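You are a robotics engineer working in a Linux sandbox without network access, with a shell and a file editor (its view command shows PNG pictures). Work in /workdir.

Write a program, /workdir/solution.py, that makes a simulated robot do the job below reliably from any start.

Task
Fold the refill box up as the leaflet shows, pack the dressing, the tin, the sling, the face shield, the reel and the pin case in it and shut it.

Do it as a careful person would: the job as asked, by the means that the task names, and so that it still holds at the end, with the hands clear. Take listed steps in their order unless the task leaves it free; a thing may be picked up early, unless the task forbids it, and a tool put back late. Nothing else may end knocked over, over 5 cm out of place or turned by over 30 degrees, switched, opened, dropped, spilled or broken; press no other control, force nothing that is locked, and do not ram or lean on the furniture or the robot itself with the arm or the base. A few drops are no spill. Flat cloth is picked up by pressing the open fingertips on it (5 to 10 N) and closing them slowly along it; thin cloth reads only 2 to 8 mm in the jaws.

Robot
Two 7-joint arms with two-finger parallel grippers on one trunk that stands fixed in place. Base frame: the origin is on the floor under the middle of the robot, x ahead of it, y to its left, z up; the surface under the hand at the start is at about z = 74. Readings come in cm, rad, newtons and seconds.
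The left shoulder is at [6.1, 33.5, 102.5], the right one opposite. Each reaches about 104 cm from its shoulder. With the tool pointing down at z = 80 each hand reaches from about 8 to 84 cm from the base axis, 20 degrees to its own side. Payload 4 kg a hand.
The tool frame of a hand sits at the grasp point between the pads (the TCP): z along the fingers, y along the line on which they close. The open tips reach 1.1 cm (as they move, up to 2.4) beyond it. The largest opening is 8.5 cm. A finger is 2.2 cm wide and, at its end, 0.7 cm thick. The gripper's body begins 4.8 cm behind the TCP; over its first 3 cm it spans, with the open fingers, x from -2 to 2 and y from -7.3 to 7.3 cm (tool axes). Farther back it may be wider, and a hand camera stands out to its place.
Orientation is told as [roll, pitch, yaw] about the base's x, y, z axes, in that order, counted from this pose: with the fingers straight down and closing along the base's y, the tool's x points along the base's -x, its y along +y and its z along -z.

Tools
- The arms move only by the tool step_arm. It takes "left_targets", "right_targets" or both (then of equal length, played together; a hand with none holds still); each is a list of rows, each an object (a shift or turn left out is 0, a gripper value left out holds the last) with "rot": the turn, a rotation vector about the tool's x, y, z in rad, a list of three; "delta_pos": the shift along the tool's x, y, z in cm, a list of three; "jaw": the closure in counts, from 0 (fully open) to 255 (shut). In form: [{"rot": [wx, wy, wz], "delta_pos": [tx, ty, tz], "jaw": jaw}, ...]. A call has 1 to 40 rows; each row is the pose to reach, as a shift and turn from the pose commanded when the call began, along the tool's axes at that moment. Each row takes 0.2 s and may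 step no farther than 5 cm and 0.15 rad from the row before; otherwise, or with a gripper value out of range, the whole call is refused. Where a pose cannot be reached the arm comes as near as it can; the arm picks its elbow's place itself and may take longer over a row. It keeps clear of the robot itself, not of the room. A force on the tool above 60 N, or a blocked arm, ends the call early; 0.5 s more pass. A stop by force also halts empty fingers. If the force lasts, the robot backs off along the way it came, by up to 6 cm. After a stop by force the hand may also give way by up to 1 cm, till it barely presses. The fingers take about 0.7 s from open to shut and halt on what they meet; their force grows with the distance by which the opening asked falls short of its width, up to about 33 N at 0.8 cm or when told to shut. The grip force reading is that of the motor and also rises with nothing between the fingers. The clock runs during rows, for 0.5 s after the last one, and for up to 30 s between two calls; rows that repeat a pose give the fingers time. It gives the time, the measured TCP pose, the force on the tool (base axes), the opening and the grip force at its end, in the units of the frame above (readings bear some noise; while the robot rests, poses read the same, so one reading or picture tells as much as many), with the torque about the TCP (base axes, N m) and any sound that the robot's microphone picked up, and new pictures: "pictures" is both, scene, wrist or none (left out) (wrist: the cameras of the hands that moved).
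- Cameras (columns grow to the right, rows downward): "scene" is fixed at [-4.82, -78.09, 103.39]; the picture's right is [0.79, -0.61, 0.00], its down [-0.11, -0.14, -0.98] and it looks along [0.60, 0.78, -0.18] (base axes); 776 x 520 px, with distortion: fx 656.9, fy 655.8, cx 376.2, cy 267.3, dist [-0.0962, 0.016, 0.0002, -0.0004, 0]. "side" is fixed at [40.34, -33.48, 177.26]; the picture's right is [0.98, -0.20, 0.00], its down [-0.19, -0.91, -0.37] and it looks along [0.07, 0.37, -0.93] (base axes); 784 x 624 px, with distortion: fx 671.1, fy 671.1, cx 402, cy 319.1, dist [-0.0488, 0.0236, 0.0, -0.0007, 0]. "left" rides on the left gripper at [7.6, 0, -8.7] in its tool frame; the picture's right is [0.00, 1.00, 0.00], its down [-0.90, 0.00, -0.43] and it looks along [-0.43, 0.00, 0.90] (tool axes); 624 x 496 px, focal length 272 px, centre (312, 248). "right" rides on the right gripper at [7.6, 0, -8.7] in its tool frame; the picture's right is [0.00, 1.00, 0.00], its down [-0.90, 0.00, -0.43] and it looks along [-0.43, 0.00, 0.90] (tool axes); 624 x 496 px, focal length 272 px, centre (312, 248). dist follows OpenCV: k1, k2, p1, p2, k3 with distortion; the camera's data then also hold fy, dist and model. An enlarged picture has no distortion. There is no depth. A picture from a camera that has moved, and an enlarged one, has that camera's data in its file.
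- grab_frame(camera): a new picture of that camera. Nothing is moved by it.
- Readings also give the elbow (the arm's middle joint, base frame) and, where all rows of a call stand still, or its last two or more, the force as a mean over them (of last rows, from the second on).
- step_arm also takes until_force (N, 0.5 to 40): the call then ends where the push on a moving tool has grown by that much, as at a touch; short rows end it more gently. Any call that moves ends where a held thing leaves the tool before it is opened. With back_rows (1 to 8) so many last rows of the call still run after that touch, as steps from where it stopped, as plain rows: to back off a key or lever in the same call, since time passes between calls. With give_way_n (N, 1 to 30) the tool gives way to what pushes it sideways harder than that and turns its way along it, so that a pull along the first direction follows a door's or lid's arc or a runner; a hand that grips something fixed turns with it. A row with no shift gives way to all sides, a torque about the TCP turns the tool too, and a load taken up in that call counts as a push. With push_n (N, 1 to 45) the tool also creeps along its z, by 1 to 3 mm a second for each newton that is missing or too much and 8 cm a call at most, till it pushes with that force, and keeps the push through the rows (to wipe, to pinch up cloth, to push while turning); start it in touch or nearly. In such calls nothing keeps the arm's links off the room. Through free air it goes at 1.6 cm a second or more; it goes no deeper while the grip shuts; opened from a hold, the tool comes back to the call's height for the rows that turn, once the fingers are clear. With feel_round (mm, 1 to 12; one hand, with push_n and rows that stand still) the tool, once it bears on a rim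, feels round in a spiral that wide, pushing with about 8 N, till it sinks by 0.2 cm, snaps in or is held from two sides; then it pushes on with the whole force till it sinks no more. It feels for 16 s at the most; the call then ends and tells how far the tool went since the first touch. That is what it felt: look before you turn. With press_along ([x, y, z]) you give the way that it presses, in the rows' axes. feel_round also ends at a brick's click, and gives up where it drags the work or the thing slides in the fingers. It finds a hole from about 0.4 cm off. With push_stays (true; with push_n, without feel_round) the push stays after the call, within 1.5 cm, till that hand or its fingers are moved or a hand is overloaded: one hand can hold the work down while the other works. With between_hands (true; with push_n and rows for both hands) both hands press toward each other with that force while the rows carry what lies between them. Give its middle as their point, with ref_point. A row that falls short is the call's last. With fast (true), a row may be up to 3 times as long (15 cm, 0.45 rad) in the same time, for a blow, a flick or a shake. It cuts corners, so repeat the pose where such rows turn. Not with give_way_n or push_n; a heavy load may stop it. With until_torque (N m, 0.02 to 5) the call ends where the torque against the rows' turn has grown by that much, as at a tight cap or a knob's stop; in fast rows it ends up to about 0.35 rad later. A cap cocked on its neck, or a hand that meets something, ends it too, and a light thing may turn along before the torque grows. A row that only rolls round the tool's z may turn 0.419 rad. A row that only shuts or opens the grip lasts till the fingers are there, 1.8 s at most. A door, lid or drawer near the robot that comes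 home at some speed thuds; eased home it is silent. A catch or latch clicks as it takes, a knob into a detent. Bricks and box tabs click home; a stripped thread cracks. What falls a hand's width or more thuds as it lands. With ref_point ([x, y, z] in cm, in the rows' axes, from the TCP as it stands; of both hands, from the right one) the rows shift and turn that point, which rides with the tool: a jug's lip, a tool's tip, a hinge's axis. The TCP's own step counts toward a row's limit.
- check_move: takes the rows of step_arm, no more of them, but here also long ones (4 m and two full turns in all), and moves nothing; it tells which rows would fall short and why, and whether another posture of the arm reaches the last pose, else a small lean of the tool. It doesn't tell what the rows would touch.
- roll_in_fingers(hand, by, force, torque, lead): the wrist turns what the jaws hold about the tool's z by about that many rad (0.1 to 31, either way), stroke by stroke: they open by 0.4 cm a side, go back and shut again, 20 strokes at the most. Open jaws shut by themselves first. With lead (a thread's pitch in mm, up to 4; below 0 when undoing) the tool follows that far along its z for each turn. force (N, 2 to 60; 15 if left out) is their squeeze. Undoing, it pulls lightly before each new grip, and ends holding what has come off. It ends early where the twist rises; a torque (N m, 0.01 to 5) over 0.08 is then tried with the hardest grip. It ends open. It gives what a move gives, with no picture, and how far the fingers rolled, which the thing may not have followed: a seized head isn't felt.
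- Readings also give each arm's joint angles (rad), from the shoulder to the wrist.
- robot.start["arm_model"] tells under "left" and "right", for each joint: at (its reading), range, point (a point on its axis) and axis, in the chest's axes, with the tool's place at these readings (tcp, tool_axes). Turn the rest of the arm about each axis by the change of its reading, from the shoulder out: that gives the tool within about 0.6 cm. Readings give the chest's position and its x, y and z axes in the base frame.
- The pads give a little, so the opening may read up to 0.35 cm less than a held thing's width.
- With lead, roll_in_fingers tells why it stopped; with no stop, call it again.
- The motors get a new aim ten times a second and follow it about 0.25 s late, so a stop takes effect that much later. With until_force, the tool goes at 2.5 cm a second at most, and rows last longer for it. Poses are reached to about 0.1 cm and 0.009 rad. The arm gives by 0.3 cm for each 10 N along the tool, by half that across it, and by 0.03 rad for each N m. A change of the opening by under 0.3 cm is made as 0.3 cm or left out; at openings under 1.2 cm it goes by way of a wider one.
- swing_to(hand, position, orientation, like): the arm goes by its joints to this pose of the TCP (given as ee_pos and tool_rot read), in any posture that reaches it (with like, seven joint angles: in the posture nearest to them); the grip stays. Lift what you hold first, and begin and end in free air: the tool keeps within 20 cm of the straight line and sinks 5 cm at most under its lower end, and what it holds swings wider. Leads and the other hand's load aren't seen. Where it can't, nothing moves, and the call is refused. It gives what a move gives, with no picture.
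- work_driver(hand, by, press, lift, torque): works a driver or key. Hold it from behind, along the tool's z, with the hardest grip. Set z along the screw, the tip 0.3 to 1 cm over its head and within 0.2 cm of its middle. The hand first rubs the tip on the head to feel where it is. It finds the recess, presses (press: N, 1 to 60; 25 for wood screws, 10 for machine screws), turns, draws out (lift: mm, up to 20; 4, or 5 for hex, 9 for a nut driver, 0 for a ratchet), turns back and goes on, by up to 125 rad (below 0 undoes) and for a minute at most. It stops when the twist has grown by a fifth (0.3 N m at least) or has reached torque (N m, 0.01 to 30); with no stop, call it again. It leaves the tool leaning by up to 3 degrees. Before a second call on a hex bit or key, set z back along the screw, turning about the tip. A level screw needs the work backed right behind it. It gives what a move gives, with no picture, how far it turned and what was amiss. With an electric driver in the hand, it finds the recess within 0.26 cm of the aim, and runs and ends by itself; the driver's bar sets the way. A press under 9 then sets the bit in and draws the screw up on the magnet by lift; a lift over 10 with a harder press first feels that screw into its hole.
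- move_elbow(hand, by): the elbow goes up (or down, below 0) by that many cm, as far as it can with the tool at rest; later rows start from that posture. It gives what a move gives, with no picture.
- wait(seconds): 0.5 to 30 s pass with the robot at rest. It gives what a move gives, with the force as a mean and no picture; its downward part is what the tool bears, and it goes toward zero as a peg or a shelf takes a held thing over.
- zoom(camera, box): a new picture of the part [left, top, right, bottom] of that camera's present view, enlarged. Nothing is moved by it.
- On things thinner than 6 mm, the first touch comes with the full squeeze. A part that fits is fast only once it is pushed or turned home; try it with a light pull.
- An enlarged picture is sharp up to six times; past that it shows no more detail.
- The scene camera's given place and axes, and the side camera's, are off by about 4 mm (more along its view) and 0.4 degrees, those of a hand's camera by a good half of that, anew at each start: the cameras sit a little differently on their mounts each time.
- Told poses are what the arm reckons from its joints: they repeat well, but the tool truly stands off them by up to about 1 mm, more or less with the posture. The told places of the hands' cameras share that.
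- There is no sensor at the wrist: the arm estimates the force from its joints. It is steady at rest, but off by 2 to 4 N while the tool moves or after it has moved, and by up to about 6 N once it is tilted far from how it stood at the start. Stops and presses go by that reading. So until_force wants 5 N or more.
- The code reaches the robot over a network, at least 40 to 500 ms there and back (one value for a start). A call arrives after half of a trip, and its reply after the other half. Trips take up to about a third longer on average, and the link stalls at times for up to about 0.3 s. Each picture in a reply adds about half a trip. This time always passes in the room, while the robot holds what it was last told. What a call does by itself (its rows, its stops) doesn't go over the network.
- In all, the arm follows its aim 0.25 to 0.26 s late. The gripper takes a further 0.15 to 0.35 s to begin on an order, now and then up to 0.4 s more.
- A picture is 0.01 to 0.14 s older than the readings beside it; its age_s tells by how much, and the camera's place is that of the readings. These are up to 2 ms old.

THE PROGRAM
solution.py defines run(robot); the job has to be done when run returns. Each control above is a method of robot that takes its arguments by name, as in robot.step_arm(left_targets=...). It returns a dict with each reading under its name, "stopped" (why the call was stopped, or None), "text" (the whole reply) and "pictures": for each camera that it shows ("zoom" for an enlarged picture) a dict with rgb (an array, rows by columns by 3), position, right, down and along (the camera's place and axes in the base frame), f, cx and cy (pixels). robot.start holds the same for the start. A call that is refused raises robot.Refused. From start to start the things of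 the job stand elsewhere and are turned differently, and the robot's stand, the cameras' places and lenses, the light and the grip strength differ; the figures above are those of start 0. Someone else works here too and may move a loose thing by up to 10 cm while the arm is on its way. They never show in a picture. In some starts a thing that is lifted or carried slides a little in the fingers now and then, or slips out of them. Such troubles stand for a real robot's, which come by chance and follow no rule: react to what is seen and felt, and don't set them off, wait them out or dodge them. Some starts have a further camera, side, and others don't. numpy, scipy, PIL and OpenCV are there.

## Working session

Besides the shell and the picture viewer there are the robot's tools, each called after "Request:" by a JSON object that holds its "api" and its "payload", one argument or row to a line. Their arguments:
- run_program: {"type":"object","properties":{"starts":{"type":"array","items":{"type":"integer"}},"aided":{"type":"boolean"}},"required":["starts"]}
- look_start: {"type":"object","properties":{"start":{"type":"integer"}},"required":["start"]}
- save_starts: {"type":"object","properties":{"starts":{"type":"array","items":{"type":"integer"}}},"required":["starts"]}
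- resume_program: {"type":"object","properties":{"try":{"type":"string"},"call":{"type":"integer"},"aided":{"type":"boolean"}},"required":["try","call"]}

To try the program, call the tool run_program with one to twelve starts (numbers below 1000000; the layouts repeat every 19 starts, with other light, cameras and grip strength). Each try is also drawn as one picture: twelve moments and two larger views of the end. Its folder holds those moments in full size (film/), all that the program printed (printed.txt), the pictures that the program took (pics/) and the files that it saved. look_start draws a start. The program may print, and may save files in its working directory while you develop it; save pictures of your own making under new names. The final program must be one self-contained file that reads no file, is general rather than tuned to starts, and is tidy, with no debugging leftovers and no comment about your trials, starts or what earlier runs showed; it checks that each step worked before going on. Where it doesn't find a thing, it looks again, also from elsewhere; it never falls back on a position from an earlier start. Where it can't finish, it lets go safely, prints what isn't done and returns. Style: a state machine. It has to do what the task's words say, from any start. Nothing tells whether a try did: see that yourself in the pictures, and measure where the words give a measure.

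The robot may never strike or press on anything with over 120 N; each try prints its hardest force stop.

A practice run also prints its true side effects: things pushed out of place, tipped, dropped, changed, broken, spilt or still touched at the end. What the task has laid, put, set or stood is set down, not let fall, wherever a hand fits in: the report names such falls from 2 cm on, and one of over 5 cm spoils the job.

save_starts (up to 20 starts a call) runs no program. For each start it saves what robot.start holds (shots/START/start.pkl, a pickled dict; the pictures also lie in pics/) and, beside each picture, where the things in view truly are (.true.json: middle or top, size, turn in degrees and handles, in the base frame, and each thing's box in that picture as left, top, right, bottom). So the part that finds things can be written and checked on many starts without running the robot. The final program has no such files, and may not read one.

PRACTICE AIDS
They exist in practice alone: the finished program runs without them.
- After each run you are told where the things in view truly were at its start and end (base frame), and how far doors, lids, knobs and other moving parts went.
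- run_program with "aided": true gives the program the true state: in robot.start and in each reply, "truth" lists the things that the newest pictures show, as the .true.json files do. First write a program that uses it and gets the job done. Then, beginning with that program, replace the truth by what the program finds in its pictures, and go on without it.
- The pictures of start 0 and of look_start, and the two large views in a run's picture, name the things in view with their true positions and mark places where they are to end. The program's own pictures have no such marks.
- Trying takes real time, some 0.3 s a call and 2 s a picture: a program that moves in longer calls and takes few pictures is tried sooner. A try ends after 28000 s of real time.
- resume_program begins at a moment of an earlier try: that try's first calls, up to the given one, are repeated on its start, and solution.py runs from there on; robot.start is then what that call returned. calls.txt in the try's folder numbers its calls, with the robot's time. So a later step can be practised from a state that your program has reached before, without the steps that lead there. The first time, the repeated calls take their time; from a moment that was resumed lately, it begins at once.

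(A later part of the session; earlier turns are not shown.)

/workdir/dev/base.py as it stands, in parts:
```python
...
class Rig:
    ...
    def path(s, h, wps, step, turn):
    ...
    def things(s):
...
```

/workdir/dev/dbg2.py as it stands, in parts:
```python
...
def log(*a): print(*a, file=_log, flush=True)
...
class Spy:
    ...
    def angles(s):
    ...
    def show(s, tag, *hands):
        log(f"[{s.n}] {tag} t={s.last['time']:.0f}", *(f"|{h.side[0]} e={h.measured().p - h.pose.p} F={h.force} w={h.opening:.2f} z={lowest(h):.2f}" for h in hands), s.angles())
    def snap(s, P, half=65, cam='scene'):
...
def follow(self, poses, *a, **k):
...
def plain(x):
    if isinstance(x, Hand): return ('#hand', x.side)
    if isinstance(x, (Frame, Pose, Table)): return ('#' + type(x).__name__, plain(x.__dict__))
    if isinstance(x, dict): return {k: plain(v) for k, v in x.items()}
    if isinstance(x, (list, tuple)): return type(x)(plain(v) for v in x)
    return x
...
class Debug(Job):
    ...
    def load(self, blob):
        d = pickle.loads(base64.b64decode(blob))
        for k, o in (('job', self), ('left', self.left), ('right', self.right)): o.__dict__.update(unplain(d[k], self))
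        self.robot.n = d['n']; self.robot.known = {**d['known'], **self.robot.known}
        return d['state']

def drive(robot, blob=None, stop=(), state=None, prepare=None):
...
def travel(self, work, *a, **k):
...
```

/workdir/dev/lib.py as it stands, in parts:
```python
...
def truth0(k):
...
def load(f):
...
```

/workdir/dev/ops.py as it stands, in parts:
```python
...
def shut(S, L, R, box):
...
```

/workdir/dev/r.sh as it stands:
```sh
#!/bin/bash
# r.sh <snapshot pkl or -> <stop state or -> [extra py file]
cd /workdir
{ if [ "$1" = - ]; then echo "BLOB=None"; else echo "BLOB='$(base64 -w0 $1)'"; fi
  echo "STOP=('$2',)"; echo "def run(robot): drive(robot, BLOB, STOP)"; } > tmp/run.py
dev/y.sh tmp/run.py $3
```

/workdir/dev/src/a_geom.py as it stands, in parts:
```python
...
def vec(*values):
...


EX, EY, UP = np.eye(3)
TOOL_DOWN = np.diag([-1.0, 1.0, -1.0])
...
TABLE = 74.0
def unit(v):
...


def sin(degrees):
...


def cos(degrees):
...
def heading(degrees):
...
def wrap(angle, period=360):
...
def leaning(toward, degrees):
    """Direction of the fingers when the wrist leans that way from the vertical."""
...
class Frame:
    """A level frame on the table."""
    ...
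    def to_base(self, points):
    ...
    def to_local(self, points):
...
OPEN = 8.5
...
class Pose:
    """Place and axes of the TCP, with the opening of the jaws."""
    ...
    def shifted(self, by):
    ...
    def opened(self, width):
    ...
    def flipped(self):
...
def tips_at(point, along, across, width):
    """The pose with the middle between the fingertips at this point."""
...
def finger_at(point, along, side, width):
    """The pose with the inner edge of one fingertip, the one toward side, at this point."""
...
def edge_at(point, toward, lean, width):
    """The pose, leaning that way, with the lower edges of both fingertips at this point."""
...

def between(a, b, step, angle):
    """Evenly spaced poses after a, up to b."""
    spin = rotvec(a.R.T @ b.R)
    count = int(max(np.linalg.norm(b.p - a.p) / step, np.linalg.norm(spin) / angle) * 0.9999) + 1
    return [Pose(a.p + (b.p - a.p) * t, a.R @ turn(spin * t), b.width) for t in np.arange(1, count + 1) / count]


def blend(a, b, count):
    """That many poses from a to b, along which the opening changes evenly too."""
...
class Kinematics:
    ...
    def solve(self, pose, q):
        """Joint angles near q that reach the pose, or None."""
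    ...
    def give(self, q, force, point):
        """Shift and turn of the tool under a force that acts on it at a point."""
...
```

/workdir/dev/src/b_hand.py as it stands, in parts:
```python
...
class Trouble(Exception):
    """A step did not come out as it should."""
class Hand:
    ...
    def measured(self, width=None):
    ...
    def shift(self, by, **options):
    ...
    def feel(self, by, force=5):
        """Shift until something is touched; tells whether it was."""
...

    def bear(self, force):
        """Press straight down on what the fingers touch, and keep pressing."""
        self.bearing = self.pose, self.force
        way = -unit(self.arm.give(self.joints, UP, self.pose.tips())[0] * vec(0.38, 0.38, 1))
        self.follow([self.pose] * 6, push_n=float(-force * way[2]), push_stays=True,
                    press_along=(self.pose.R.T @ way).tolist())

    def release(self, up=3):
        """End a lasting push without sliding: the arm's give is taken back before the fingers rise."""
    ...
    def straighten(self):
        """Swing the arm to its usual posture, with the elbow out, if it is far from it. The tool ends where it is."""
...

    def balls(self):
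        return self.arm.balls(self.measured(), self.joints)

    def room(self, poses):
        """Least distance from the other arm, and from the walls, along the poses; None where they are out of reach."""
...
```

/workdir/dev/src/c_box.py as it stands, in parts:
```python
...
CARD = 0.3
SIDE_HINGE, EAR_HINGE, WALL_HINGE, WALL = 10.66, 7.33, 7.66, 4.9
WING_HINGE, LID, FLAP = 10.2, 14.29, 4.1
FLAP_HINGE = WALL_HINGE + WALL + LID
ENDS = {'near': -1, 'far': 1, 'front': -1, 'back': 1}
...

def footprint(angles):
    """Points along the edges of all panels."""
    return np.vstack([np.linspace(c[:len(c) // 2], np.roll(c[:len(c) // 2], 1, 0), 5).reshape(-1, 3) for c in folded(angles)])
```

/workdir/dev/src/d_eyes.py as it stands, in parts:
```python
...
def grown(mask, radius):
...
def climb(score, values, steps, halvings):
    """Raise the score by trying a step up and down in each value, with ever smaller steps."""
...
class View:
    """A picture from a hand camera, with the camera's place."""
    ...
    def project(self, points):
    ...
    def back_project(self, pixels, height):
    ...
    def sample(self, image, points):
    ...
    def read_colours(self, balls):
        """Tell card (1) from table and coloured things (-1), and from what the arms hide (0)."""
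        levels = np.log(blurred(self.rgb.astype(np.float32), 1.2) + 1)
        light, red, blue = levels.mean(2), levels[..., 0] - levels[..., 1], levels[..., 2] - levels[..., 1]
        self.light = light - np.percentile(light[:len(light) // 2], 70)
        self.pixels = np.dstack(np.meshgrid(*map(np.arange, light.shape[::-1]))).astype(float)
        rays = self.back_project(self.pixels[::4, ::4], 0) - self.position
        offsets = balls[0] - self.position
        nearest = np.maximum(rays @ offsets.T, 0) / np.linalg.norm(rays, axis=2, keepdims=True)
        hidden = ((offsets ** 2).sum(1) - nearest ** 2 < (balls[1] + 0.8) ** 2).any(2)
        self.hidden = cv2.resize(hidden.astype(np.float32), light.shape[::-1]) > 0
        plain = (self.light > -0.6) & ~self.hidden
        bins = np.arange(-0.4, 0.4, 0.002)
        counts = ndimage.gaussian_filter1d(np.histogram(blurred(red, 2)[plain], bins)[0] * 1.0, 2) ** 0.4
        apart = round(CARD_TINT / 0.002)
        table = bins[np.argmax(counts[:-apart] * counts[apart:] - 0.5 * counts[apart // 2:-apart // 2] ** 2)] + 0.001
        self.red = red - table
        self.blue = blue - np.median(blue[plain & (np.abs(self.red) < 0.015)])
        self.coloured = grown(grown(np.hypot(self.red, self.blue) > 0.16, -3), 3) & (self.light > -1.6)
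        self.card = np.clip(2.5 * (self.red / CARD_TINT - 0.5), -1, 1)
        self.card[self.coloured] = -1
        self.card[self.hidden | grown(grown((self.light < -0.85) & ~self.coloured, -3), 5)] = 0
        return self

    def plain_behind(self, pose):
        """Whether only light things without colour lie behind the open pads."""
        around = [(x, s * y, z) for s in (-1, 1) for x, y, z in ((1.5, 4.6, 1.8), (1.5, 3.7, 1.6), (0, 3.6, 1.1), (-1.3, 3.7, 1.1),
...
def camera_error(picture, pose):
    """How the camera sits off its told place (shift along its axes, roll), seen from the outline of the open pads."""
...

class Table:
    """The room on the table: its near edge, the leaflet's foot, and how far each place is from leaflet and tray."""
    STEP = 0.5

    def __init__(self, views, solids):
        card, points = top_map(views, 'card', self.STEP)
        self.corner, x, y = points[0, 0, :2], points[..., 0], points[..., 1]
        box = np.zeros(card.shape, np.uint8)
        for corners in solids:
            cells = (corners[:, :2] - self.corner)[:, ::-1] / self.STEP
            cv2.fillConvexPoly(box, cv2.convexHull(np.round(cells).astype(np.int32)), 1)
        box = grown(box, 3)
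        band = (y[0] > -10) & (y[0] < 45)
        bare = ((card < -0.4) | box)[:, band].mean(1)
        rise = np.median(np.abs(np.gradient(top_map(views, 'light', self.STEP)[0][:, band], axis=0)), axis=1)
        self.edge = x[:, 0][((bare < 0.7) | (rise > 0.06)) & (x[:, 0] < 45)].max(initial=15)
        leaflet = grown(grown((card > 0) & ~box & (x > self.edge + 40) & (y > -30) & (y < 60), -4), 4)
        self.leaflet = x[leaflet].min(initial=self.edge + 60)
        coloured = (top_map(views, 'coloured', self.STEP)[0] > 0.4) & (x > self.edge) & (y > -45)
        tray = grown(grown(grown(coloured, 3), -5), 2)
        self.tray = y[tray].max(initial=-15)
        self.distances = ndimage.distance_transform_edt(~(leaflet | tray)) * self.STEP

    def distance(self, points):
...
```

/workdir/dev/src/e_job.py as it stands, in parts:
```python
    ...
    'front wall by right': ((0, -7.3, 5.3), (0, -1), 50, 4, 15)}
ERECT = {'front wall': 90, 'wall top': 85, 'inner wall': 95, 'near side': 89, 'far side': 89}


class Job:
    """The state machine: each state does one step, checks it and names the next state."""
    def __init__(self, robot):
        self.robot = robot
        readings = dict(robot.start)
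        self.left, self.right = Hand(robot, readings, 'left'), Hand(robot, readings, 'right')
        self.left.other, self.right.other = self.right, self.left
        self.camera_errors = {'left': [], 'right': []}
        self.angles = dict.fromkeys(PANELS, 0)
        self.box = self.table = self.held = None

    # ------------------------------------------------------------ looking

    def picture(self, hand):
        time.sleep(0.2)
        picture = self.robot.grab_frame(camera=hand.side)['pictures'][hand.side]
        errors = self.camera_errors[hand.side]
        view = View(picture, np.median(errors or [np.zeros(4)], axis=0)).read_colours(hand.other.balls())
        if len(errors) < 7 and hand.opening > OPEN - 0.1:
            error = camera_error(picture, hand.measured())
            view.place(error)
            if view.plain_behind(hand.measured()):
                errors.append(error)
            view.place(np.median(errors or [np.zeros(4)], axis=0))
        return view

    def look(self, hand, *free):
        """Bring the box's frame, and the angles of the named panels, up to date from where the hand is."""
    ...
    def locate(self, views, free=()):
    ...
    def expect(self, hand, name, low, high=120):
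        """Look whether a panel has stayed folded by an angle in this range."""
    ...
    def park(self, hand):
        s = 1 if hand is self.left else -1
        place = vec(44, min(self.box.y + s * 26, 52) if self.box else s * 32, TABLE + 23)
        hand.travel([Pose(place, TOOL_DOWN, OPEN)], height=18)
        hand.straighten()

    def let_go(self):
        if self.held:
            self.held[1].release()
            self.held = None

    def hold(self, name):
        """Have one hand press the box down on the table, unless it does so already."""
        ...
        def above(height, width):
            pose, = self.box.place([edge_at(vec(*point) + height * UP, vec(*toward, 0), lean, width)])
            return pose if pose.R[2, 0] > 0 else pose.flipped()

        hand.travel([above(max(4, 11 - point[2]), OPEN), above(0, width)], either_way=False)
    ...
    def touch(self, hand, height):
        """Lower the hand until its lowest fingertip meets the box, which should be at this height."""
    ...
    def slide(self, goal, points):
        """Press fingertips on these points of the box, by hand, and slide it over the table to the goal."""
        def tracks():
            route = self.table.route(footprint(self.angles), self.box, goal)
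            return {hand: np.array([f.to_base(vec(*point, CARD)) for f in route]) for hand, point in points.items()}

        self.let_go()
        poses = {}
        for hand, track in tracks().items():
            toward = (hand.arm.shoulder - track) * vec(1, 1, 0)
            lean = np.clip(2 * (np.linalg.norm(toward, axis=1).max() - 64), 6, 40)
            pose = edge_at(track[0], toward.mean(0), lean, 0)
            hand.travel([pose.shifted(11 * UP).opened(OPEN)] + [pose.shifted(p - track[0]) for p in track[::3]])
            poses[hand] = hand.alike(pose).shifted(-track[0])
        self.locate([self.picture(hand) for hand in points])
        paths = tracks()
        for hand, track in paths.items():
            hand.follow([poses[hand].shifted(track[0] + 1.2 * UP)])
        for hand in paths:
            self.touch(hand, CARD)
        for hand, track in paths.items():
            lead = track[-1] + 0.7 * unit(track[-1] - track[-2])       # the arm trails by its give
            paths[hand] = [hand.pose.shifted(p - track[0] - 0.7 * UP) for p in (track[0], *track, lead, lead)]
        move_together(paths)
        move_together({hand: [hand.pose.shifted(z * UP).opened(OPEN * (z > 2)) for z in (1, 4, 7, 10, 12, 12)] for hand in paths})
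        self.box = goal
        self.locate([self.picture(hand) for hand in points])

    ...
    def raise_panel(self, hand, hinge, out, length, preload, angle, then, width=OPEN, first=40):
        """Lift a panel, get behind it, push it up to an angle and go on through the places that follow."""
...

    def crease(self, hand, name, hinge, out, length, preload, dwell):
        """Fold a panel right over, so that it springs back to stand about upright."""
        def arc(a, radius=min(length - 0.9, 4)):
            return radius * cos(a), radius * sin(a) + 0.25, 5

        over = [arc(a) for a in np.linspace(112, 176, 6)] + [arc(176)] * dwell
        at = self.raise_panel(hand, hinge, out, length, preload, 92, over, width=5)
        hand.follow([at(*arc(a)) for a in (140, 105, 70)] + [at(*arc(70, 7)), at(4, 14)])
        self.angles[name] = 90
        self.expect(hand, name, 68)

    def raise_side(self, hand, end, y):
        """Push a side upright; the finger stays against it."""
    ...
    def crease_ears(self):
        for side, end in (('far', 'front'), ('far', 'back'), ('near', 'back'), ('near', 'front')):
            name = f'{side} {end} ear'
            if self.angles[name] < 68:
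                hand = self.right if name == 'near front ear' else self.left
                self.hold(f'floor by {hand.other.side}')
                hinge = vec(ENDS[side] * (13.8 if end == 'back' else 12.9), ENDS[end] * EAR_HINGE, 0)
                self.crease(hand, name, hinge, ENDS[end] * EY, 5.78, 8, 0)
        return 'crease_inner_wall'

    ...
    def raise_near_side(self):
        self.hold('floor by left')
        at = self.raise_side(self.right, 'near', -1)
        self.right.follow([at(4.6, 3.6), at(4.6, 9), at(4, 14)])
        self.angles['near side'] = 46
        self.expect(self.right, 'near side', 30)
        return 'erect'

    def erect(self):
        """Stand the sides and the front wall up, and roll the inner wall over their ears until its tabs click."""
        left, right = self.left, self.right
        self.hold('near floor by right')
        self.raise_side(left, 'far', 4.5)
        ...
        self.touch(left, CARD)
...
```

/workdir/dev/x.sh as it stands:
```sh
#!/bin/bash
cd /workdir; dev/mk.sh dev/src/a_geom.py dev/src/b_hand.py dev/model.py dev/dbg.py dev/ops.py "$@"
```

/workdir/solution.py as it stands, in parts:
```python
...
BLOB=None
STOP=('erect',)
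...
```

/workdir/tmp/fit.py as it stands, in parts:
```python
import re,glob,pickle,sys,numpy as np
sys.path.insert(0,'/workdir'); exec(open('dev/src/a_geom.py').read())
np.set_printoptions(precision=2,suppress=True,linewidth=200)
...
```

View /workdir/tmp/a.png

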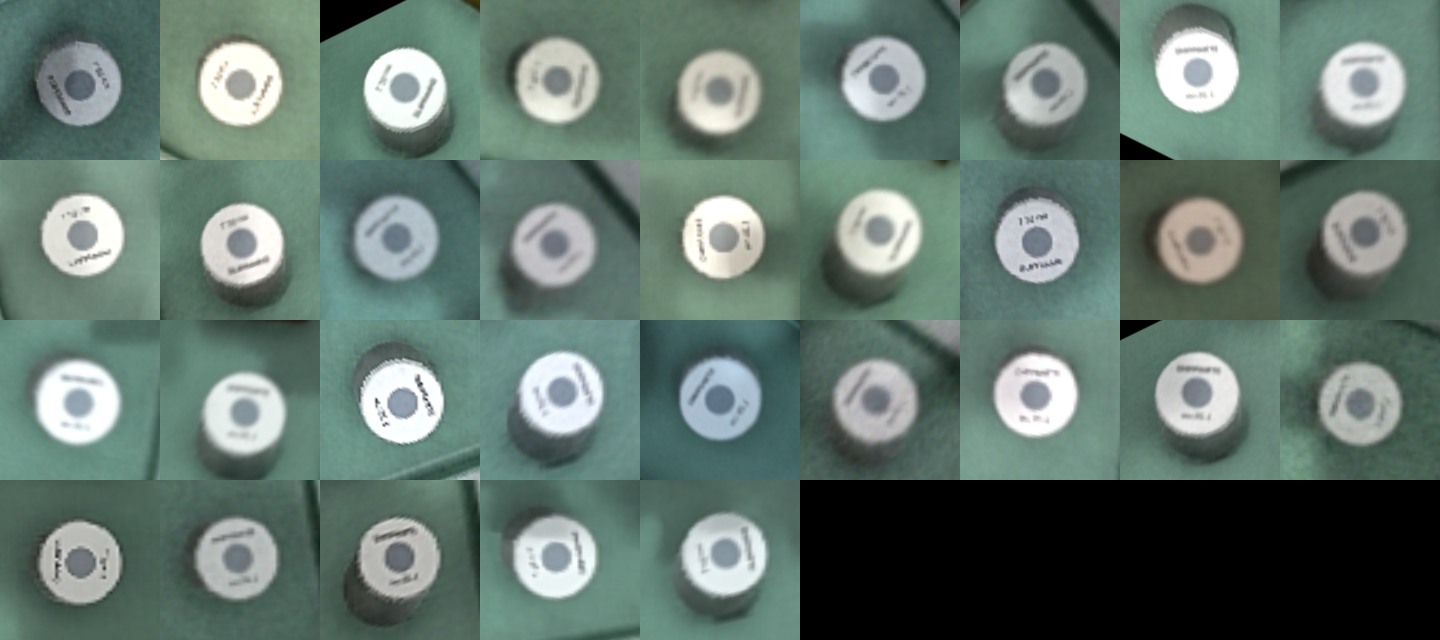

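```bash
cd /workdir && cat >> dev/src/c_box.py <<'E'


Thing = collections.namedtuple('Thing', 'size hue place')     # the hue in degrees, the place in the box frame
THINGS = {'dressing': Thing(vec(6.6, 4.4, 1.8), 186, vec(-6.0, -2.8, 0)),
          'tin': Thing(vec(5.8, 4.0, 1.8), 1, vec(1.2, -3.0, 0)),
          'sling': Thing(vec(5.6, 3.8, 2.0), 43, vec(6.1, 3.4, 0)),
          'face shield': Thing(vec(5.0, 4.6, 1.9), 22, vec(-0.3, 3.0, 0)),
          'reel': Thing(vec(4.2, 4.2, 1.7), None, vec(7.2, -2.9, 0)),
          'pin case': Thing(vec(5.0, 3.4, 1.7), 222, vec(-6.5, 3.6, 0))}


def block(size):
    """Corners of a block that lies on the tray or on the box's floor, around the origin of its frame."""
    return np.array(list(itertools.product((-0.5, 0.5), (-0.5, 0.5), (0, 1)))) * size + CARD * UP
E
python3 - <<'E'
import re
p='/workdir/dev/src/d_eyes.py'; s=open(p).read()
s=s.replace("""        self.card[self.hidden | grown(grown((self.light < -0.85) & ~self.coloured, -3), 5)] = 0
        return self
""","""        self.card[self.hidden | grown(grown((self.light < -0.85) & ~self.coloured, -3), 5)] = 0
        balanced = np.exp(np.dstack([self.red, 0 * light, self.blue])).astype(np.float32)
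        self.hue, self.saturation = cv2.split(cv2.cvtColor(balanced, cv2.COLOR_RGB2HSV))[:2]
        return self
""")
s=s.replace('''class Table:
''','''def find_block(view, thing):
    """The frame of a coloured thing and how well its silhouette fits there, from 0 to 1."""
    off = np.abs(wrap(view.hue - thing.hue)) / (10.5 if thing.hue < 90 else 16)
    mask = (off < 1) & (view.saturation > 0.2) & (view.light > -2) & ~view.hidden
    rows, columns = np.nonzero(grown(grown(mask, -1), 1))
    pixels = np.column_stack([columns, rows])
    places = view.back_project(pixels * 1.0, CARD + 0.7 * thing.size[2])[:, :2]
    radius, corners, best = np.hypot(*thing.size[:2]) / 2 + 0.9, block(thing.size), (None, 0)
    left = np.linalg.norm(places - view.position[:2], axis=1) < 1.3 * (view.position[2] - TABLE)
    for _ in range(3):
        if left.sum() < 40:
            break
        seeds = places[left][::left.sum() // 150 + 1]
        middle = seeds[(np.linalg.norm(seeds[:, None] - seeds, axis=2) < radius).sum(1).argmax()]
        for _ in range(3):
            near = left & (np.linalg.norm(places - middle, axis=1) < radius)
            middle, sides, yaw = cv2.minAreaRect(np.float32(places[near]))
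        left &= ~near
        blob = cv2.fillConvexPoly(np.zeros(mask.shape, np.float32), cv2.convexHull(pixels[near].astype(np.int32)), 1)
        evidence = cv2.resize(np.float32(2 * blob - 1), None, fx=2, fy=2)

        def score(values):
            cover = view.cover([Frame(*values).to_base(corners)], 2)
            return cv2.mean(evidence, cover)[0] * cv2.countNonZero(cover)

        values = max((climb(score, [*middle, yaw + more], [0.3, 0.3, 4], 3) for more in (0, 90)), key=lambda fit: fit[1])[0]
        cover = view.cover([Frame(*values).to_base(corners)])
        overlap = (cover * blob).sum() / np.maximum(cover, blob).sum()
        best = max(best, (Frame(*values), overlap), key=lambda found: found[1])
    return best


def find_reel(view, thing):
    """The frame of the white disc with the grey hub, and how clearly it shows, from 0 to 1."""
    step, height = 0.1, CARD + thing.size[2]
    reach = np.arange(-1, 1, step / (view.position[2] - TABLE)) * (view.position[2] - TABLE)
    middle = view.back_project(view.centre - vec(0, 70), height)
    points = middle + np.dstack([*np.meshgrid(reach, reach), np.zeros((len(reach),) * 2)])
    light, white = (view.sample(np.float32(image), points) for image in (view.light, (view.saturation < 0.15) & (view.card != 0)))
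    across = np.arange(-27, 28) * step
    radius, sector = np.hypot(*np.meshgrid(across, across)), np.floor(np.arctan2(*np.meshgrid(across, across)) * 3 / np.pi) % 6

    def mean(image, inner, outer, part=None):
        kernel = np.float32((radius >= inner) & (radius < outer) & (part is None or sector == part))
        return cv2.filter2D(image, -1, kernel / kernel.sum())

    rings = [mean(light, 0.9, 2, part) for part in range(6)]
    edge = np.min([ring - mean(light, 2.2, 2.7, part) for part, ring in enumerate(rings)], axis=0)
    hub = np.min(rings, axis=0) - mean(light, 0, 0.7)
    clear = 4.5 * (np.clip(edge, -0.05, 0.2) + np.clip(hub, 0, 0.2)) * (mean(white, 0, 2) > 0.85)
    found = clear > max(clear.max() - 0.3, 0)
    best = np.where(found, edge + hub, -np.inf).argmax()
    return Frame(*points.reshape(-1, 3)[best, :2], 0), clear.max()


def find_thing(view, thing):
    """The frame of a thing in the view, or None."""
    frame, quality = (find_reel if thing.hue is None else find_block)(view, thing)
    return frame if quality > 0.8 else None


class Table:
''')
open(p,'w').write(s)
E
cat > tmp/items.py <<'E'
import sys; sys.path.insert(0,'dev')
from lib import *
res=collections.defaultdict(list); t0=time.time()
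for s in range(19):
    st=pickle.load(open(f'shots/{s}/start.pkl','rb')); T=truth0(s)
    for cam in ('right','left'):
        pic=st['pictures'][cam]
        R=Rotation.from_euler('xyz', st[cam+'_tool_rot']).as_matrix()@TOOL_DOWN
        err=camera_error(pic,Pose(np.array(st[cam+'_ee_pos']),R,OPEN))
        v=View(pic,err if np.abs(err).max()<.8 else 0*err).read_colours((np.array([[0,0,-500.]]),np.array([1.])))
        for n,th in THINGS.items():
            t=T[n]; px=v.project(Frame(*t['centre'][:2],t['yaw']).to_base(block(th.size)))
            vis= px.min()>0 and px[:,0].max()<623 and px[:,1].max()<292
            f,q=(find_reel if th.hue is None else find_block)(v,th)
            e=vec(f.x-t['centre'][0],f.y-t['centre'][1],wrap(f.yaw-t['yaw'],180)*(th.hue is not None)) if f else vec(99,99,99)
            if vis and (q<.8 or np.abs(e[:2]).max()>.6 or abs(e[2])>5) or (not vis and q>.7 and np.abs(e[:2]).max()>.6): print(s,cam,n,vis,'%.2f'%q,e,px.mean(0))
            if vis: res[n].append([q,*np.abs(e)])
for n,r in res.items(): print(n,len(r),np.median(r,0),np.min(r,0)[0],np.percentile(r,90,axis=0))
print(time.time()-t0)
E
python3 tmp/items.py
```

```text
1 left sling False 0.96 [-1.44 -0.24 86.56] [ -9.93 117.85]
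2 left face shield True 0.94 [ 0.09 -0.21 89.87] [ 71.76 187.73]
3 left tin False 0.90 [ 0.23 -0.62 -7.83] [ 24.73 186.25]
4 right pin case False 0.73 [  0.67   0.79 -42.56] [649.04 187.38]
6 left face shield True 0.94 [ 0.14 -0.27 88.67] [224.21 247.58]
7 left dressing False 0.95 [ 0.07 -0.78  0.82] [  8.87 101.36]
8 left dressing False 0.73 [-20.21  -0.63 -17.33] [ 76.88 338.56]
8 left pin case False 0.84 [  0.12  -1.45 -15.16] [ 22.25 218.94]
9 left sling False 0.91 [ 1.08 -3.12 89.12] [ -3.13 182.15]
10 left tin True 0.83 [ 0.22 -0.21  6.44] [102.07 225.09]
10 left face shield False 0.87 [-0.01 -0.69 77.26] [147.08 327.59]
11 left tin False 0.95 [ 0.24 -1.3   0.25] [  7.07 224.18]
12 left sling False 0.93 [ 0.27 -0.66 -1.86] [ 18.91 225.07]
12 left face shield False 0.94 [ 0.29 -0.64  1.64] [ 12.75 167.94]
13 left face shield True 0.94 [ 0.07 -0.11 89.81] [167.16 214.26]
15 right pin case True 0.86 [ 0.25  0.28 -6.93] [340.58 261.39]
15 left dressing False 0.94 [-1.66 -0.4  88.54] [-14.74  72.14]
16 left reel False 0.71 [24.15 29.72  0.  ] [-22.72 184.46]
16 left pin case False 0.82 [ 0.32 -1.64 -3.04] [ 15.34 244.74]
17 right dressing True 0.49 [ 2.83  0.27 86.39] [265.9  186.93]
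17 left tin True 0.76 [ 0.51 -0.7  43.83] [ 31.44 249.32]
17 left pin case True 0.84 [ 0.61 -0.36 -5.07] [143.02 266.06]
18 left tin True 0.83 [ 0.2  -0.16  5.25] [138.25 271.32]
dressing 24 [0.96 0.14 0.18 0.63] 0.4891089200973511 [0.96 0.27 0.38 2.15]
tin 25 [0.9  0.19 0.12 0.96] 0.761904776096344 [0.95 0.32 0.41 4.93]
sling 27 [0.92 0.15 0.17 0.94] 0.8968701958656311 [0.95 0.27 0.32 2.18]
face shield 28 [0.94 0.12 0.18 0.85] 0.9119318127632141 [ 0.97  0.3   0.31 29.29]
reel 31 [1.8  0.09 0.12 0.  ] 1.3946188688278198 [1.8  0.18 0.24 0.  ]
pin case 27 [0.88 0.15 0.14 1.56] 0.8021107912063599 [0.94 0.35 0.32 3.41]
28.474313735961914
```

```bash
cd /workdir && cat > tmp/t.py <<'E'
import sys; sys.path.insert(0,'dev')
from lib import *
for s in range(19):
    T=truth0(s)
    if 'refill tray' not in T: continue
    t=T['refill tray']; F=Frame(*t['centre'][:2],t['yaw']); out=[]
    for n,th in THINGS.items():
        f=Frame(*T[n]['centre'][:2],T[n]['yaw'])
        pts=F.to_local(f.to_base([(x,y*th.size[1]/2,0) for x in (-1.1,1.1) for y in (-1,1)]))
        out.append('%s %.1f (%.0f,%.0f,%.0f)'%(n[:4],14-np.abs(pts[:,1]).max(),*F.to_local(f.origin)[:2],wrap(f.yaw-F.yaw,180)))
    print(s,*out)
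E
python3 tmp/t.py
```

```text
1 dres 3.1 (5,9,2) tin 3.3 (-5,9,-5) slin 12.0 (5,0,5) face 3.1 (5,-9,-3) reel 11.8 (-5,0,-2) pin  3.7 (-5,-9,1)
2 dres 3.1 (5,9,2) tin 3.3 (-5,9,-5) slin 12.0 (5,-0,5) face 3.1 (5,-9,-3) reel 11.8 (-5,0,-2) pin  3.7 (-5,-9,1)
3 dres 3.2 (5,9,2) tin 3.3 (-5,9,-5) slin 12.0 (5,-0,5) face 3.0 (5,-9,-3) reel 11.9 (-5,-0,-2) pin  3.7 (-5,-9,1)
5 dres 3.1 (5,9,2) tin 3.3 (-5,9,-5) slin 12.0 (5,0,5) face 3.1 (5,-9,-3) reel 11.9 (-5,0,-2) pin  3.7 (-5,-9,1)
6 dres 3.2 (5,9,2) tin 3.3 (-5,9,-5) slin 12.0 (5,0,5) face 3.1 (5,-9,-3) reel 11.8 (-5,0,-2) pin  3.8 (-5,-9,1)
7 dres 3.1 (5,9,2) tin 3.3 (-5,9,-5) slin 12.0 (5,0,5) face 3.1 (5,-9,-3) reel 11.8 (-5,-0,-2) pin  3.7 (-5,-9,1)
10 dres 3.1 (5,9,2) tin 3.3 (-5,9,-5) slin 12.0 (5,0,5) face 3.0 (5,-9,-3) reel 11.8 (-5,-0,-2) pin  3.7 (-5,-9,1)
11 dres 3.1 (5,9,2) tin 3.3 (-5,9,-5) slin 12.0 (5,-0,5) face 3.0 (5,-9,-3) reel 11.9 (-5,0,-2) pin  3.7 (-5,-9,1)
12 dres 3.1 (5,9,2) tin 3.3 (-5,9,-5) slin 12.0 (5,-0,5) face 3.0 (5,-9,-3) reel 11.8 (-5,-0,-2) pin  3.7 (-5,-9,1)
13 dres 3.2 (5,9,2) tin 3.4 (-5,9,-5) slin 12.0 (5,-0,5) face 3.1 (5,-9,-3) reel 11.8 (-5,-0,-2) pin  3.6 (-5,-9,1)
15 dres 3.3 (5,8,2) tin 3.3 (-5,9,-5) slin 11.9 (5,-0,5) face 3.0 (5,-9,-3) reel 11.8 (-5,0,-2) pin  3.7 (-5,-9,1)
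16 dres 3.1 (5,9,2) tin 3.4 (-5,9,-5) slin 12.0 (5,-0,5) face 3.1 (5,-9,-3) reel 11.9 (-5,0,-2) pin  3.7 (-5,-9,1)
17 dres 3.1 (5,9,2) tin 3.3 (-5,9,-5) slin 12.0 (5,0,5) face 3.0 (5,-9,-3) reel 11.8 (-5,-0,-2) pin  3.7 (-5,-9,1)
18 dres 3.2 (5,9,2) tin 3.3 (-5,9,-5) slin 11.9 (5,-0,5) face 3.0 (5,-9,-3) reel 11.9 (-5,-0,-2) pin  3.6 (-5,-9,1)
```

```bash
cd /workdir && python3 - <<'E'
p='dev/src/d_eyes.py'; s=open(p).read()
s=s.replace("""    off = np.abs(wrap(view.hue - thing.hue)) / (10.5 if thing.hue < 90 else 16)
    mask = (off < 1) & (view.saturation > 0.2) & (view.light > -2) & ~view.hidden
""","""    spread, least = (10.5, 0.2) if thing.hue < 90 else (16, 0.12)       # shaded card has a warm hue too
    mask = (np.abs(wrap(view.hue - thing.hue)) < spread) & (view.saturation > least) & (view.light > -2) & ~view.hidden
""")
s=s.replace("""    return frame if quality > 0.8 else None
""","""    if quality > 0.8:
        pixels = view.project(frame.to_base(block(thing.size)))
        if (pixels > 5).all() and (pixels < 2 * view.centre - 5).all():
            return frame
""")
s=s.replace("""        self.tray = y[tray].max(initial=-15)
""","""        self.tray = points[tray].mean(0) if tray.any() else vec(45, -20, TABLE)
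""")
open(p,'w').write(s)

p='dev/src/b_hand.py'; s=open(p).read()
s=s.replace('''    def bear(self, force):
        """Press straight down on what the fingers touch, and keep pressing."""
        self.bearing = self.pose, self.force
        way = -unit(self.arm.give(self.joints, UP, self.pose.tips())[0] * vec(0.38, 0.38, 1))
        self.follow([self.pose] * 6, push_n=float(-force * way[2]), push_stays=True,
                    press_along=(self.pose.R.T @ way).tolist())
''','''    def bear(self, force, along=-UP):
        """Press on what the fingers touch, and keep pressing."""
        self.bearing = self.pose, self.force
        way = self.arm.give(self.joints, along, self.pose.tips())[0]
        way = unit(0.38 * way + 0.62 * along * (way @ along))
        self.follow([self.pose] * 6, push_n=float(force * way @ along), push_stays=True,
                    press_along=(self.pose.R.T @ way).tolist())
''')
open(p,'w').write(s)

p='dev/src/e_job.py'; s=open(p).read()
s=s[:s.index("    def erect(self):")]
s=s.replace("return 'erect'","return 'stand_walls'")
s=s.replace("""        self.box = self.table = self.held = None
""","""        self.box = self.table = self.held = None
        self.things, self.packed, self.carried = {}, set(), None
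        self.mishaps = collections.Counter()
""")
s=s.replace("""        view = View(picture, np.median(errors or [np.zeros(4)], axis=0)).read_colours(hand.other.balls())
""","""        centres, radii = hand.other.balls()
        if self.carried:
            centres, radii = np.vstack([centres, hand.pose.tips()]), np.r_[radii, 3.2]
        view = View(picture, np.median(errors or [np.zeros(4)], axis=0)).read_colours((centres, radii))
""")
s=s.replace("""            pose = edge_at(track[0], toward.mean(0), lean, 0)
            hand.travel([pose.shifted(11 * UP).opened(OPEN)] + [pose.shifted(p - track[0]) for p in track[::3]])
""","""            pose = camera_up(edge_at(track[0], toward.mean(0), lean, 0))
            hand.travel([pose.shifted(11 * UP).opened(OPEN)] + [pose.shifted(p - track[0]) for p in track[::3]], either_way=lean < 15)
""")
s=s.replace("""            pose, = self.box.place([edge_at(vec(*point) + height * UP, vec(*toward, 0), lean, width)])
            return pose if pose.R[2, 0] > 0 else pose.flipped()
""","""            return camera_up(*self.box.place([edge_at(vec(*point) + height * UP, vec(*toward, 0), lean, width)]))
""")
s=s.replace("""    def crease(self, hand, name, hinge, out, length, preload, dwell):""","""    def crease(self, hand, name, hinge, out, length, preload, dwell, least):""")
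s=s.replace("""        self.expect(hand, name, 68)
""","""        self.expect(hand, name, least)
""")
s=s.replace("5.78, 8, 0)","5.78, 8, 0, 68)")
s+='''    def corner(self, x, y, z, way, lean, width):
        """The pose with a corner of one fingertip at this point of the box; that finger lies the given way from the other."""
        out = heading(-way)
        return self.box.place([finger_at(vec(x, y, z) - 1.1 * np.cross(UP, out), leaning(out, lean), out, width)])[0]

    def stand_walls(self):
        """The left hand stands astride the far side; one finger of the right stands the near side and the front wall up."""
        left, right, corner = self.left, self.right, self.corner
        self.hold('near floor by right')
        self.raise_side(left, 'far', 4.5)
        astride, = self.box.place([finger_at(vec(11.15, 5.2, 1.6), -UP, heading(35), OPEN)])
        left.follow([astride], step=0.7, angle=0.08)
        self.touch(left, CARD)
        left.bear(40)
        self.let_go()
        self.held = 'astride', left, self.box.to_local(left.measured().tips())
        self.angles['far side'] = 85
        right.travel([corner(-9, -13.3, 13, 60, 9, OPEN), corner(-11, -13.3, 1, 60, 9, OPEN), corner(-5, -7.5, 0.7, 90, 0, 0)])
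        self.look(right, 'front wall')
        under = [corner(x, -13.3, z, 60, 9, OPEN) for x, z in ((-11, 1), (-10, 1), (-8.6, 1.8), (-7.2, 2.1), (-6.2, 2.1), (-6.2, 1.2))]
        up = [corner(x, y, z, 60, lean, width) for x, y, z, lean, width in (
            (-6.3, -12.2, 1.7, 9, OPEN), (-6.3, -10.9, 3, 5, OPEN), (-7.1, -9.4, 3.6, 2, 6.8), (-8.3, -7.0, 3.7, 0, 4.2))]
        square = [corner(-8.2, -7.0, 3.9, 60, 22, 7.5), corner(-7, -7.1, 3.8, 90, 38, 5.5)]
        right.travel(under + up + square)
        right.follow(under[1:], step=1)
        for pose in up + square:
            right.follow(blend(right.pose, pose, 7) + [pose])
        return 'roll_inner_wall'

    def roll_inner_wall(self):
        """The upper finger rolls the inner wall over the ears, until the jaws hold all three layers flat together."""
        right = self.right
        self.left.heard = right.heard = ''
        for z, lean, width in ((3.7, 40, 4.8), (3.2, 25, 4.2), (2.5, 15, 3.6), (1.4, 4, 3), (0.7, 0, 2.6), (0.7, 0, 0)):
            pose = self.corner(-7, -7.3, z, 90, lean, width)
            right.follow(blend(right.pose, pose, 5) + [pose])
        for _ in range(4):
            if right.opening < 1.15:
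                break
            for z, lean in ((1.5, 12), (0.8, 0)):
                right.follow([self.corner(-7, -7.5, z, 90, lean, 0)] * 2, angle=0.05)
        if not 0.6 < right.opening < 1.6:
            raise Trouble('the inner wall has not rolled in')
        right.follow([self.corner(-7, -7.9, 0.7, 90, 0, 1.25)] * 5)
        return 'press_tabs'

    def press_tabs(self):
        """Press the wall's top down and inward, which sends the tabs into their slots."""
        left, right = self.left, self.right
        self.let_go()
        left.shift(vec(0.5, 0, 6))
        over, = self.box.place([edge_at(vec(6, -7, 6.3), EX, 20, 0)])
        left.travel([over.shifted(2 * UP), over], height=10)
        for force in (40, 45):
            left.follow([over])
            self.touch(left, 5.4)
            left.bear(force, self.box.axes @ unit(vec(0, 0.6, -1)))
            left.follow([left.pose] * 6)
            left.release()
            if 'click' in left.heard + right.heard:
                break
        left.follow([left.pose.shifted(vec(2, 2, 8)).opened(OPEN)])
        right.follow([right.pose.opened(3)] * 3 + [right.pose.shifted(8 * UP).opened(3), right.pose.shifted(14 * UP).opened(OPEN)])
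        if 'click' not in left.heard + right.heard:
            raise Trouble('the tabs have not clicked')
        self.angles.update(ERECT)
        self.expect(right, 'front wall', 78)
        return 'bring_box'

    def bring_box(self):
        """Slide the box up to the tray."""
        goal = self.table.spot(np.vstack([footprint(self.angles), vec(-9, -10, 0), vec(9, -10, 0)]), max(47, self.table.edge + 17), 12)
        for _ in range(4):
            if self.box.distance(goal) < 2.5:
                return 'crease_wings'
            self.slide(goal, {self.left: (0, 23), self.right: (0, 1)})
        raise Trouble('the box does not follow the hands')

    def crease_wings(self):
        for side in ('far', 'near'):
            if self.angles[f'{side} wing'] < 82:
                self.hold('lid by right')
                self.crease(self.left, f'{side} wing', vec(ENDS[side] * WING_HINGE, 21.8, 0), ENDS[side] * EX, 4.1, 13, 8, 82)
        return 'crease_flap'

    def crease_flap(self):
        """Fold the flap only so far that it will still spring against the inner wall and hold the lid shut."""
        if self.angles['flap'] < 35:
            self.hold('lid by right')
            at = self.raise_panel(self.left, FLAP_HINGE * EY, EY, FLAP, 13, 81, [(-0.5, 3)] * 9)
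            self.left.follow([at(3.2, 2.5), at(3.2, 6), at(3, 14)])
            self.angles['flap'] = 50
            self.expect(self.left, 'flap', 35)
        return 'raise_back_wall'

    def raise_back_wall(self):
        """Take the lid by its flap and swing it up with the back wall."""
        left = self.left
        self.hold('front wall by right')

        def at(angle, lean, width):
            along = leaning(-EY, lean)
            return self.box.place([tips_at(on_lid(angle, 0, LID) - 1.5 * along, along, EY, width)])[0]

        def swing():
            return [at(angle, max(0, 0.68 * (angle - 20)), 0) for angle in (*range(10, 91, 10), 97)]

        left.travel([at(0, 0, OPEN).shifted(11 * UP), at(0, 0, 7), *swing()])
        self.look(left, 'flap')
        left.follow([at(0, 0, 7).shifted(5 * UP), at(0, 0, 7)] + [at(0, 0, 0)] * 6, step=2)
        if not 0.05 < left.opening < 0.7:
            raise Trouble('the flap is not between the fingers')
        left.follow(swing() + swing()[-1:] * 8, step=2, carrying=True)
        left.follow([at(angle, 0.8 * (angle - 35), 0) for angle in (85, 70, 55)] + [at(55, 16, 5)] * 3, step=2)
        left.follow([at(55, 16, 5).shifted(6 * UP), at(55, 0, OPEN).shifted(10 * UP + 6 * self.box.axes[:, 1])])
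        self.angles['back wall'] = 37
        self.look(left, 'back wall', 'lid')
        if self.angles['back wall'] + self.angles['lid'] < 20:
            raise Trouble('the back wall has not stayed up')
        self.let_go()
        return 'pick'

    # ------------------------------------------------------------ packing

    def spot_things(self, view):
        """Note where the things in the view lie; tells which were seen."""
        seen = {name: frame for name, thing in THINGS.items() if (frame := find_thing(view, thing))}
        self.things.update(seen)
        return seen

    def lies_packed(self, name):
        """Whether a thing lies on the box's floor, clear of where the wings and the flap will go."""
        frame = self.things[name]
        frame = Frame(frame.x, frame.y, self.box.yaw) if THINGS[name].hue is None else frame
        x, y, _ = self.box.to_local(frame.to_base(block(THINGS[name].size))).T
        return np.abs(x).max() < 10 and y.min() > -5.9 and y.max() < 6.6

    def search(self, name):
        """Look for a thing from one place after another."""
        tray, box = self.table.tray, self.box.origin
        places = [tray + vec(*by, 0) for by in ((0, 0), (9, 5), (-9, -5), (0, -12))] + [box, (tray + box) / 2, box + vec(9, -6, 0)]
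        for place in [self.things[name].origin] * (name in self.things) + places:
            hand = self.left if place[1] > 14 else self.right
            toward = (hand.arm.shoulder - place) * vec(1, 1, 0)
            with contextlib.suppress(Trouble):
                self.make_room(hand)
                hand.travel([Pose(place + 21 * UP + unit(toward) * max(0, np.linalg.norm(toward) - 66), TOOL_DOWN, OPEN)], height=21)
                if name in self.spot_things(self.picture(hand)):
                    return
        raise Trouble(f'the {name} is not found')

    def grip(self, frame, lean, width, height=0):
        """The pose that has a thing in this frame between the jaws, lifted by a height."""
        return frame.place([tips_at(vec(0, 0, GRIP_HEIGHT + 1.1 * abs(sin(lean)) + height), leaning(EX, lean), EY, width)])[0]

    def seat(self, name):
        return Frame(*self.box.to_base(THINGS[name].place)[:2], self.box.yaw)

    def facing(self, name):
        """The frame in which a thing is gripped. The reel is taken where its neighbours leave most room."""
        frame = self.things[name]
        if THINGS[name].hue is not None:
            return frame
        others = [other.origin for other in self.things.values() if other is not frame]
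        frames = [Frame(frame.x, frame.y, self.box.yaw + more) for more in (0, 30, -30, 60, -60, 90)]
        return max(frames, key=lambda f: min([6] + [np.linalg.norm(f.to_base(s * 3 * EY) - p) for s in (-1, 1) for p in others]))

    def porter(self, name):
        """A hand, and a lean of it, that reaches both the thing and its place in the box."""
        for lean in (0, 12, -12, 25, -25):
            for hand in (self.right, self.left):
                ends = [[self.grip(frame, way, OPEN, height) for way in ways for height in (0, 11)]
                        for frame, ways in ((self.facing(name), [lean]), (self.seat(name), [-abs(lean)]))]
                if all(hand.reaches(poses) for poses in ends):
                    return hand, lean
        raise Trouble(f'the {name} is out of reach')

    def pick(self):
        """Take the next thing that is not in the box yet."""
        name = next((name for name in THINGS if name not in self.packed), None)
        if name is None:
            return 'check_contents'
        width, turned = THINGS[name].size[1], 360 if THINGS[name].hue is None else 180
        if name not in self.things:
            self.search(name)
        for _ in range(4):
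            hand, lean = self.porter(name)
            aim = self.facing(name)
            self.make_room(hand)
            hand.travel([self.grip(aim, lean, OPEN, 11), self.grip(aim, lean, OPEN)])
            if name not in self.spot_things(self.picture(hand)):
                self.search(name)
            elif np.linalg.norm(self.things[name].origin - aim.origin) < 1.5:
                break
        else:
            raise Trouble(f'the {name} does not lie still')
        frame = self.facing(name)
        frame = Frame(frame.x, frame.y, aim.yaw + wrap(frame.yaw - aim.yaw, 180))
        hand.follow([self.grip(frame, lean, width + 1.7, height) for height in (6, 2.2)])
        self.settle(hand, self.grip(frame, lean, width + 1.7), 0.5)
        hand.follow([hand.pose.opened(width - SQUEEZE)] * 5)
        self.carried = name, hand, lean
        if hand.readings[hand.side + '_grasp_force'] < 8:
            raise Trouble(f'the {name} is not between the fingers')
        hand.shift(CARRY_HEIGHT * UP, step=2.5, carrying=True)
        return 'put'

    def settle(self, hand, goal, slack):
        """Lower the hand to a pose, or until it meets something no more than the slack above it."""
        for _ in range(3):
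            if not hand.feel(goal.p - hand.pose.p, 6) or hand.pose.p[2] - goal.p[2] < slack:
                return
            hand.shift(0.3 * UP)
        raise Trouble(f'something lies in the way of the {hand.side} hand')

    def put(self):
        """Set the carried thing down at its place in the box."""
        name, hand, lean = self.carried
        width = hand.pose.width

        def at(height):
            return self.grip(self.seat(name), -abs(lean), width, height)

        hand.travel([at(CARRY_HEIGHT), at(0)], height=9, either_way=not lean, carrying=True)
        self.look(hand)
        hand.follow([at(CARRY_HEIGHT), at(1)], step=2.5, carrying=True)
        self.settle(hand, at(-0.9), 1.9)
        hand.follow([hand.pose.opened(width + 1)] * 4)
        self.carried = None
        hand.follow([hand.pose.shifted(6 * UP), hand.pose.shifted(12 * UP).opened(OPEN)])
        view = self.picture(hand)
        self.locate([view])
        if name not in self.spot_things(view):
            self.search(name)
        if not self.lies_packed(name):
            raise Trouble(f'the {name} does not lie in its place')
        self.packed.add(name)
        return 'pick'

    def check_contents(self):
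        self.things = {name: self.seat(name) for name in THINGS}
        hand = self.right
        self.make_room(hand)
        hand.travel([Pose(self.box.to_base(vec(-2, -4, 19)), TOOL_DOWN, OPEN)], height=17)
        view = self.picture(hand)
        self.locate([view])
        for name in THINGS.keys() - self.spot_things(view).keys():
            self.search(name)
        self.packed = set(filter(self.lies_packed, THINGS))
        if len(self.packed) < len(THINGS):
            raise Trouble('not all things lie in the box')
        return 'tip_lid'

    # ------------------------------------------------------------ shutting

    def cage(self, lean):
        """The pose with one finger behind the upright back wall; the other presses the lid down as the lean lessens."""
        return self.box.place([finger_at(vec(0, 7.87, 3.8), leaning(EY, lean), EY, OPEN)])[0]

    def tip_lid(self):
        """Push the lid up and over from behind, and end with the back wall and the lid between the open fingers."""
        left = self.left
        self.hold('front wall by right')

        def edge(wall, lid, radius, lean, roll=0):
            along, rear = leaning(EY, lean), vec(0, cos(lean), -sin(lean))
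            point = on_lid(wall, lid, min(radius, 14.4), CARD / 2) + along * max(0, radius - 14.4) + 1.1 * rear
            return tips_at(point, along, EX * cos(roll) + rear * sin(roll), 0.6)

        def flat(lid, radius, lean):
            point = on_lid(90, lid, radius, CARD / 2) + 0.75 * vec(0, cos(lean), -sin(lean)) * (lid < 90 - lean)
            return finger_at(point, leaning(EY, lean), -EY, OPEN)

        up = [edge(*place) for place in ((22, 2, 16.8, 12), (38, 4, 16.8, 12), (55, 7, 16.6, 12), (72, 10, 12.5, 16),
                                         (88, 13, 11.5, 20), (90, 25, 10, 26))]
        over = [edge(90, 30, 9.5, 28, 45), edge(90, 35, 9, 30, 90)]
        over += blend(over[-1], flat(40, 8.5, 33), 8) + [flat(52, 7.8, 35)]
        behind, up, over = (self.box.place(poses) for poses in ([edge(22, 0, 16.8, 12).shifted(1.5 * EY)], up, over))
        left.travel(behind + up + over + [self.cage(10)], height=24)
        left.follow(up, step=2)
        left.follow(over + [self.cage(35), self.cage(33)], step=1)
        return 'tuck_flap'

    def tuck_flap(self):
        """The right fingertips steer the flap in behind the front wall while the left hand brings the lid down."""
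        left, right = self.left, self.right

        def tips(y, z, lean=35):
            return self.box.place([tips_at(vec(0, y - 1.1 * cos(lean), z - 1.1 * sin(lean)), leaning(-EY, lean), EX, 4)])[0]

        right.release(0.25)
        self.held = None
        right.follow([right.pose.shifted(-7 * right.pose.R[:, 2]), tips(-12, 12), tips(-8.2, 11)])
        right.follow([tips(-7.7, 9.3), tips(-7, 8.4), tips(-5.7, 7.8)], step=0.6)
        for lean, places in ((27.5, [(-5.9, 6.8), (-6, 6.5, 25)]), (22, [(-6.15, 6.5, 25)]), (19, [(-6.35, 6.5, 25)]), (16, [])):
            left.follow([self.cage(lean)], angle=0.04)
            if places:
                right.follow([tips(*place) for place in places], step=0.6, angle=0.06)
        right.follow([tips(-9, 7.5), tips(-16, 14)], step=2)
        left.follow([self.cage(9)] + [self.cage(7)] * 20, angle=0.04)
        left.follow([left.pose.shifted(self.box.axes @ vec(0, 0.5, z)) for z in (0.8, 1.8)], step=0.3)
        left.shift(12 * UP, step=2)
        return 'check_lid'

    def check_lid(self):
        self.angles.update({'back wall': 90, 'lid': 90, 'flap': 90})
        self.park(self.left)
        self.right.travel([Pose(self.box.to_base(vec(-16, -4, 14)), TOOL_DOWN, OPEN)], height=14, either_way=False)
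        self.look(self.right, 'back wall', 'lid', 'flap')
        if self.angles['back wall'] + self.angles['lid'] < 172 or self.angles['flap'] < 70:
            raise Trouble('the lid is not shut')
        self.park(self.right)
        return None
'''
s=s.replace('''    def let_go(self):
''','''    def make_room(self, hand):
        """Park the other hand unless it is out of the way already."""
        if abs(hand.other.pose.p[1] - self.box.y) < 24 or hand is self.left:
            self.park(hand.other)

    def let_go(self):
''')
s=s.replace("""'near side': 89, 'far side': 89}
""","""'near side': 89, 'far side': 89}
GRIP_HEIGHT, CARRY_HEIGHT, SQUEEZE = 0.95, 6.6, 0.3
""")
s=s.replace("""        hand.travel([Pose(place, TOOL_DOWN, OPEN)], height=18)
        hand.straighten()
""","""        if np.linalg.norm(hand.pose.p - place) > 3:
            hand.travel([Pose(place, TOOL_DOWN, OPEN)], height=18)
            hand.straighten()
""")
s=s.replace("""        width, turned = THINGS[name].size[1], 360 if THINGS[name].hue is None else 180
""","""        width = THINGS[name].size[1]
""")
open(p,'w').write(s)

p='dev/src/a_geom.py'; s=open(p).read()
s=s.replace('''def between(a, b''','''def camera_up(pose):
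    return pose if pose.R[2, 0] > 0 else pose.flipped()


def between(a, b''')
open(p,'w').write(s)

p='dev/src/b_hand.py'; s=open(p).read()
s=s.replace('''    def balls(self):
''','''    def reaches(self, poses):
        """Whether the arm can take all these poses, one way round or the other."""
        return any(all(self.arm.solve(pose, self.joints) is not None for pose in choice)
                   for choice in (poses, [pose.flipped() for pose in poses]))

    def balls(self):
''')
open(p,'w').write(s)

p='dev/src/c_box.py'; s=open(p).read()
s=s.replace('''def footprint(angles):''','''def on_lid(wall, lid, radius, outward=0):
    """The point on the lid's middle line at a distance from its hinge, with the back wall and the lid at these angles."""
    hinge = vec(0, WALL_HINGE + WALL * cos(wall), CARD / 2 + WALL * sin(wall))
    return hinge + radius * vec(0, cos(wall + lid), sin(wall + lid)) + outward * vec(0, sin(wall + lid), -cos(wall + lid))


def footprint(angles):''')
open(p,'w').write(s)
E
cat > tmp/x.py <<'E'
_spot = Job.spot_things
def spot(self, view):
    seen = _spot(self, view); K = self.robot.known
    log(f'[{self.robot.n}] THINGS', *(f"{n[:4]}={vec(f.x - K[n]['centre'][0], f.y - K[n]['centre'][1], wrap(f.yaw - K[n]['yaw'], 180) * (n != 'reel')).round(1)}" if n in K else n for n, f in seen.items()))
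    return seen
Job.spot_things = spot
def run(robot):
    def prep(j):
        j.angles.update({'wall top':10,'inner wall':84}); j.table.tray = vec(44,-25,74)
    drive(robot, BLOB, STOP, state='stand_walls', prepare=prep)
E
python3 - <<'E'
p='/workdir/dev/dbg2.py'; s=open(p).read()
s=s.replace("w={h.opening:.2f} z=","w={h.opening:.2f} g={h.readings[h.side + '_grasp_force']:.0f} z=")
s=s.replace("    if isinstance(x, (list, tuple)): return type(x)(plain(v) for v in x)","    if isinstance(x, (list, tuple)): return type(x)(plain(v) for v in x)")
s=s.replace("        self.robot.n = d['n'];","        self.mishaps = collections.Counter(self.mishaps); self.robot.n = d['n'];")
open(p,'w').write(s)
E
dev/r.sh runs/056_start1/s119.pkl - tmp/x.py; python3 -m pyflakes solution.py 2>&1 | head
```

```text
python3.13: No module named pyflakes
```

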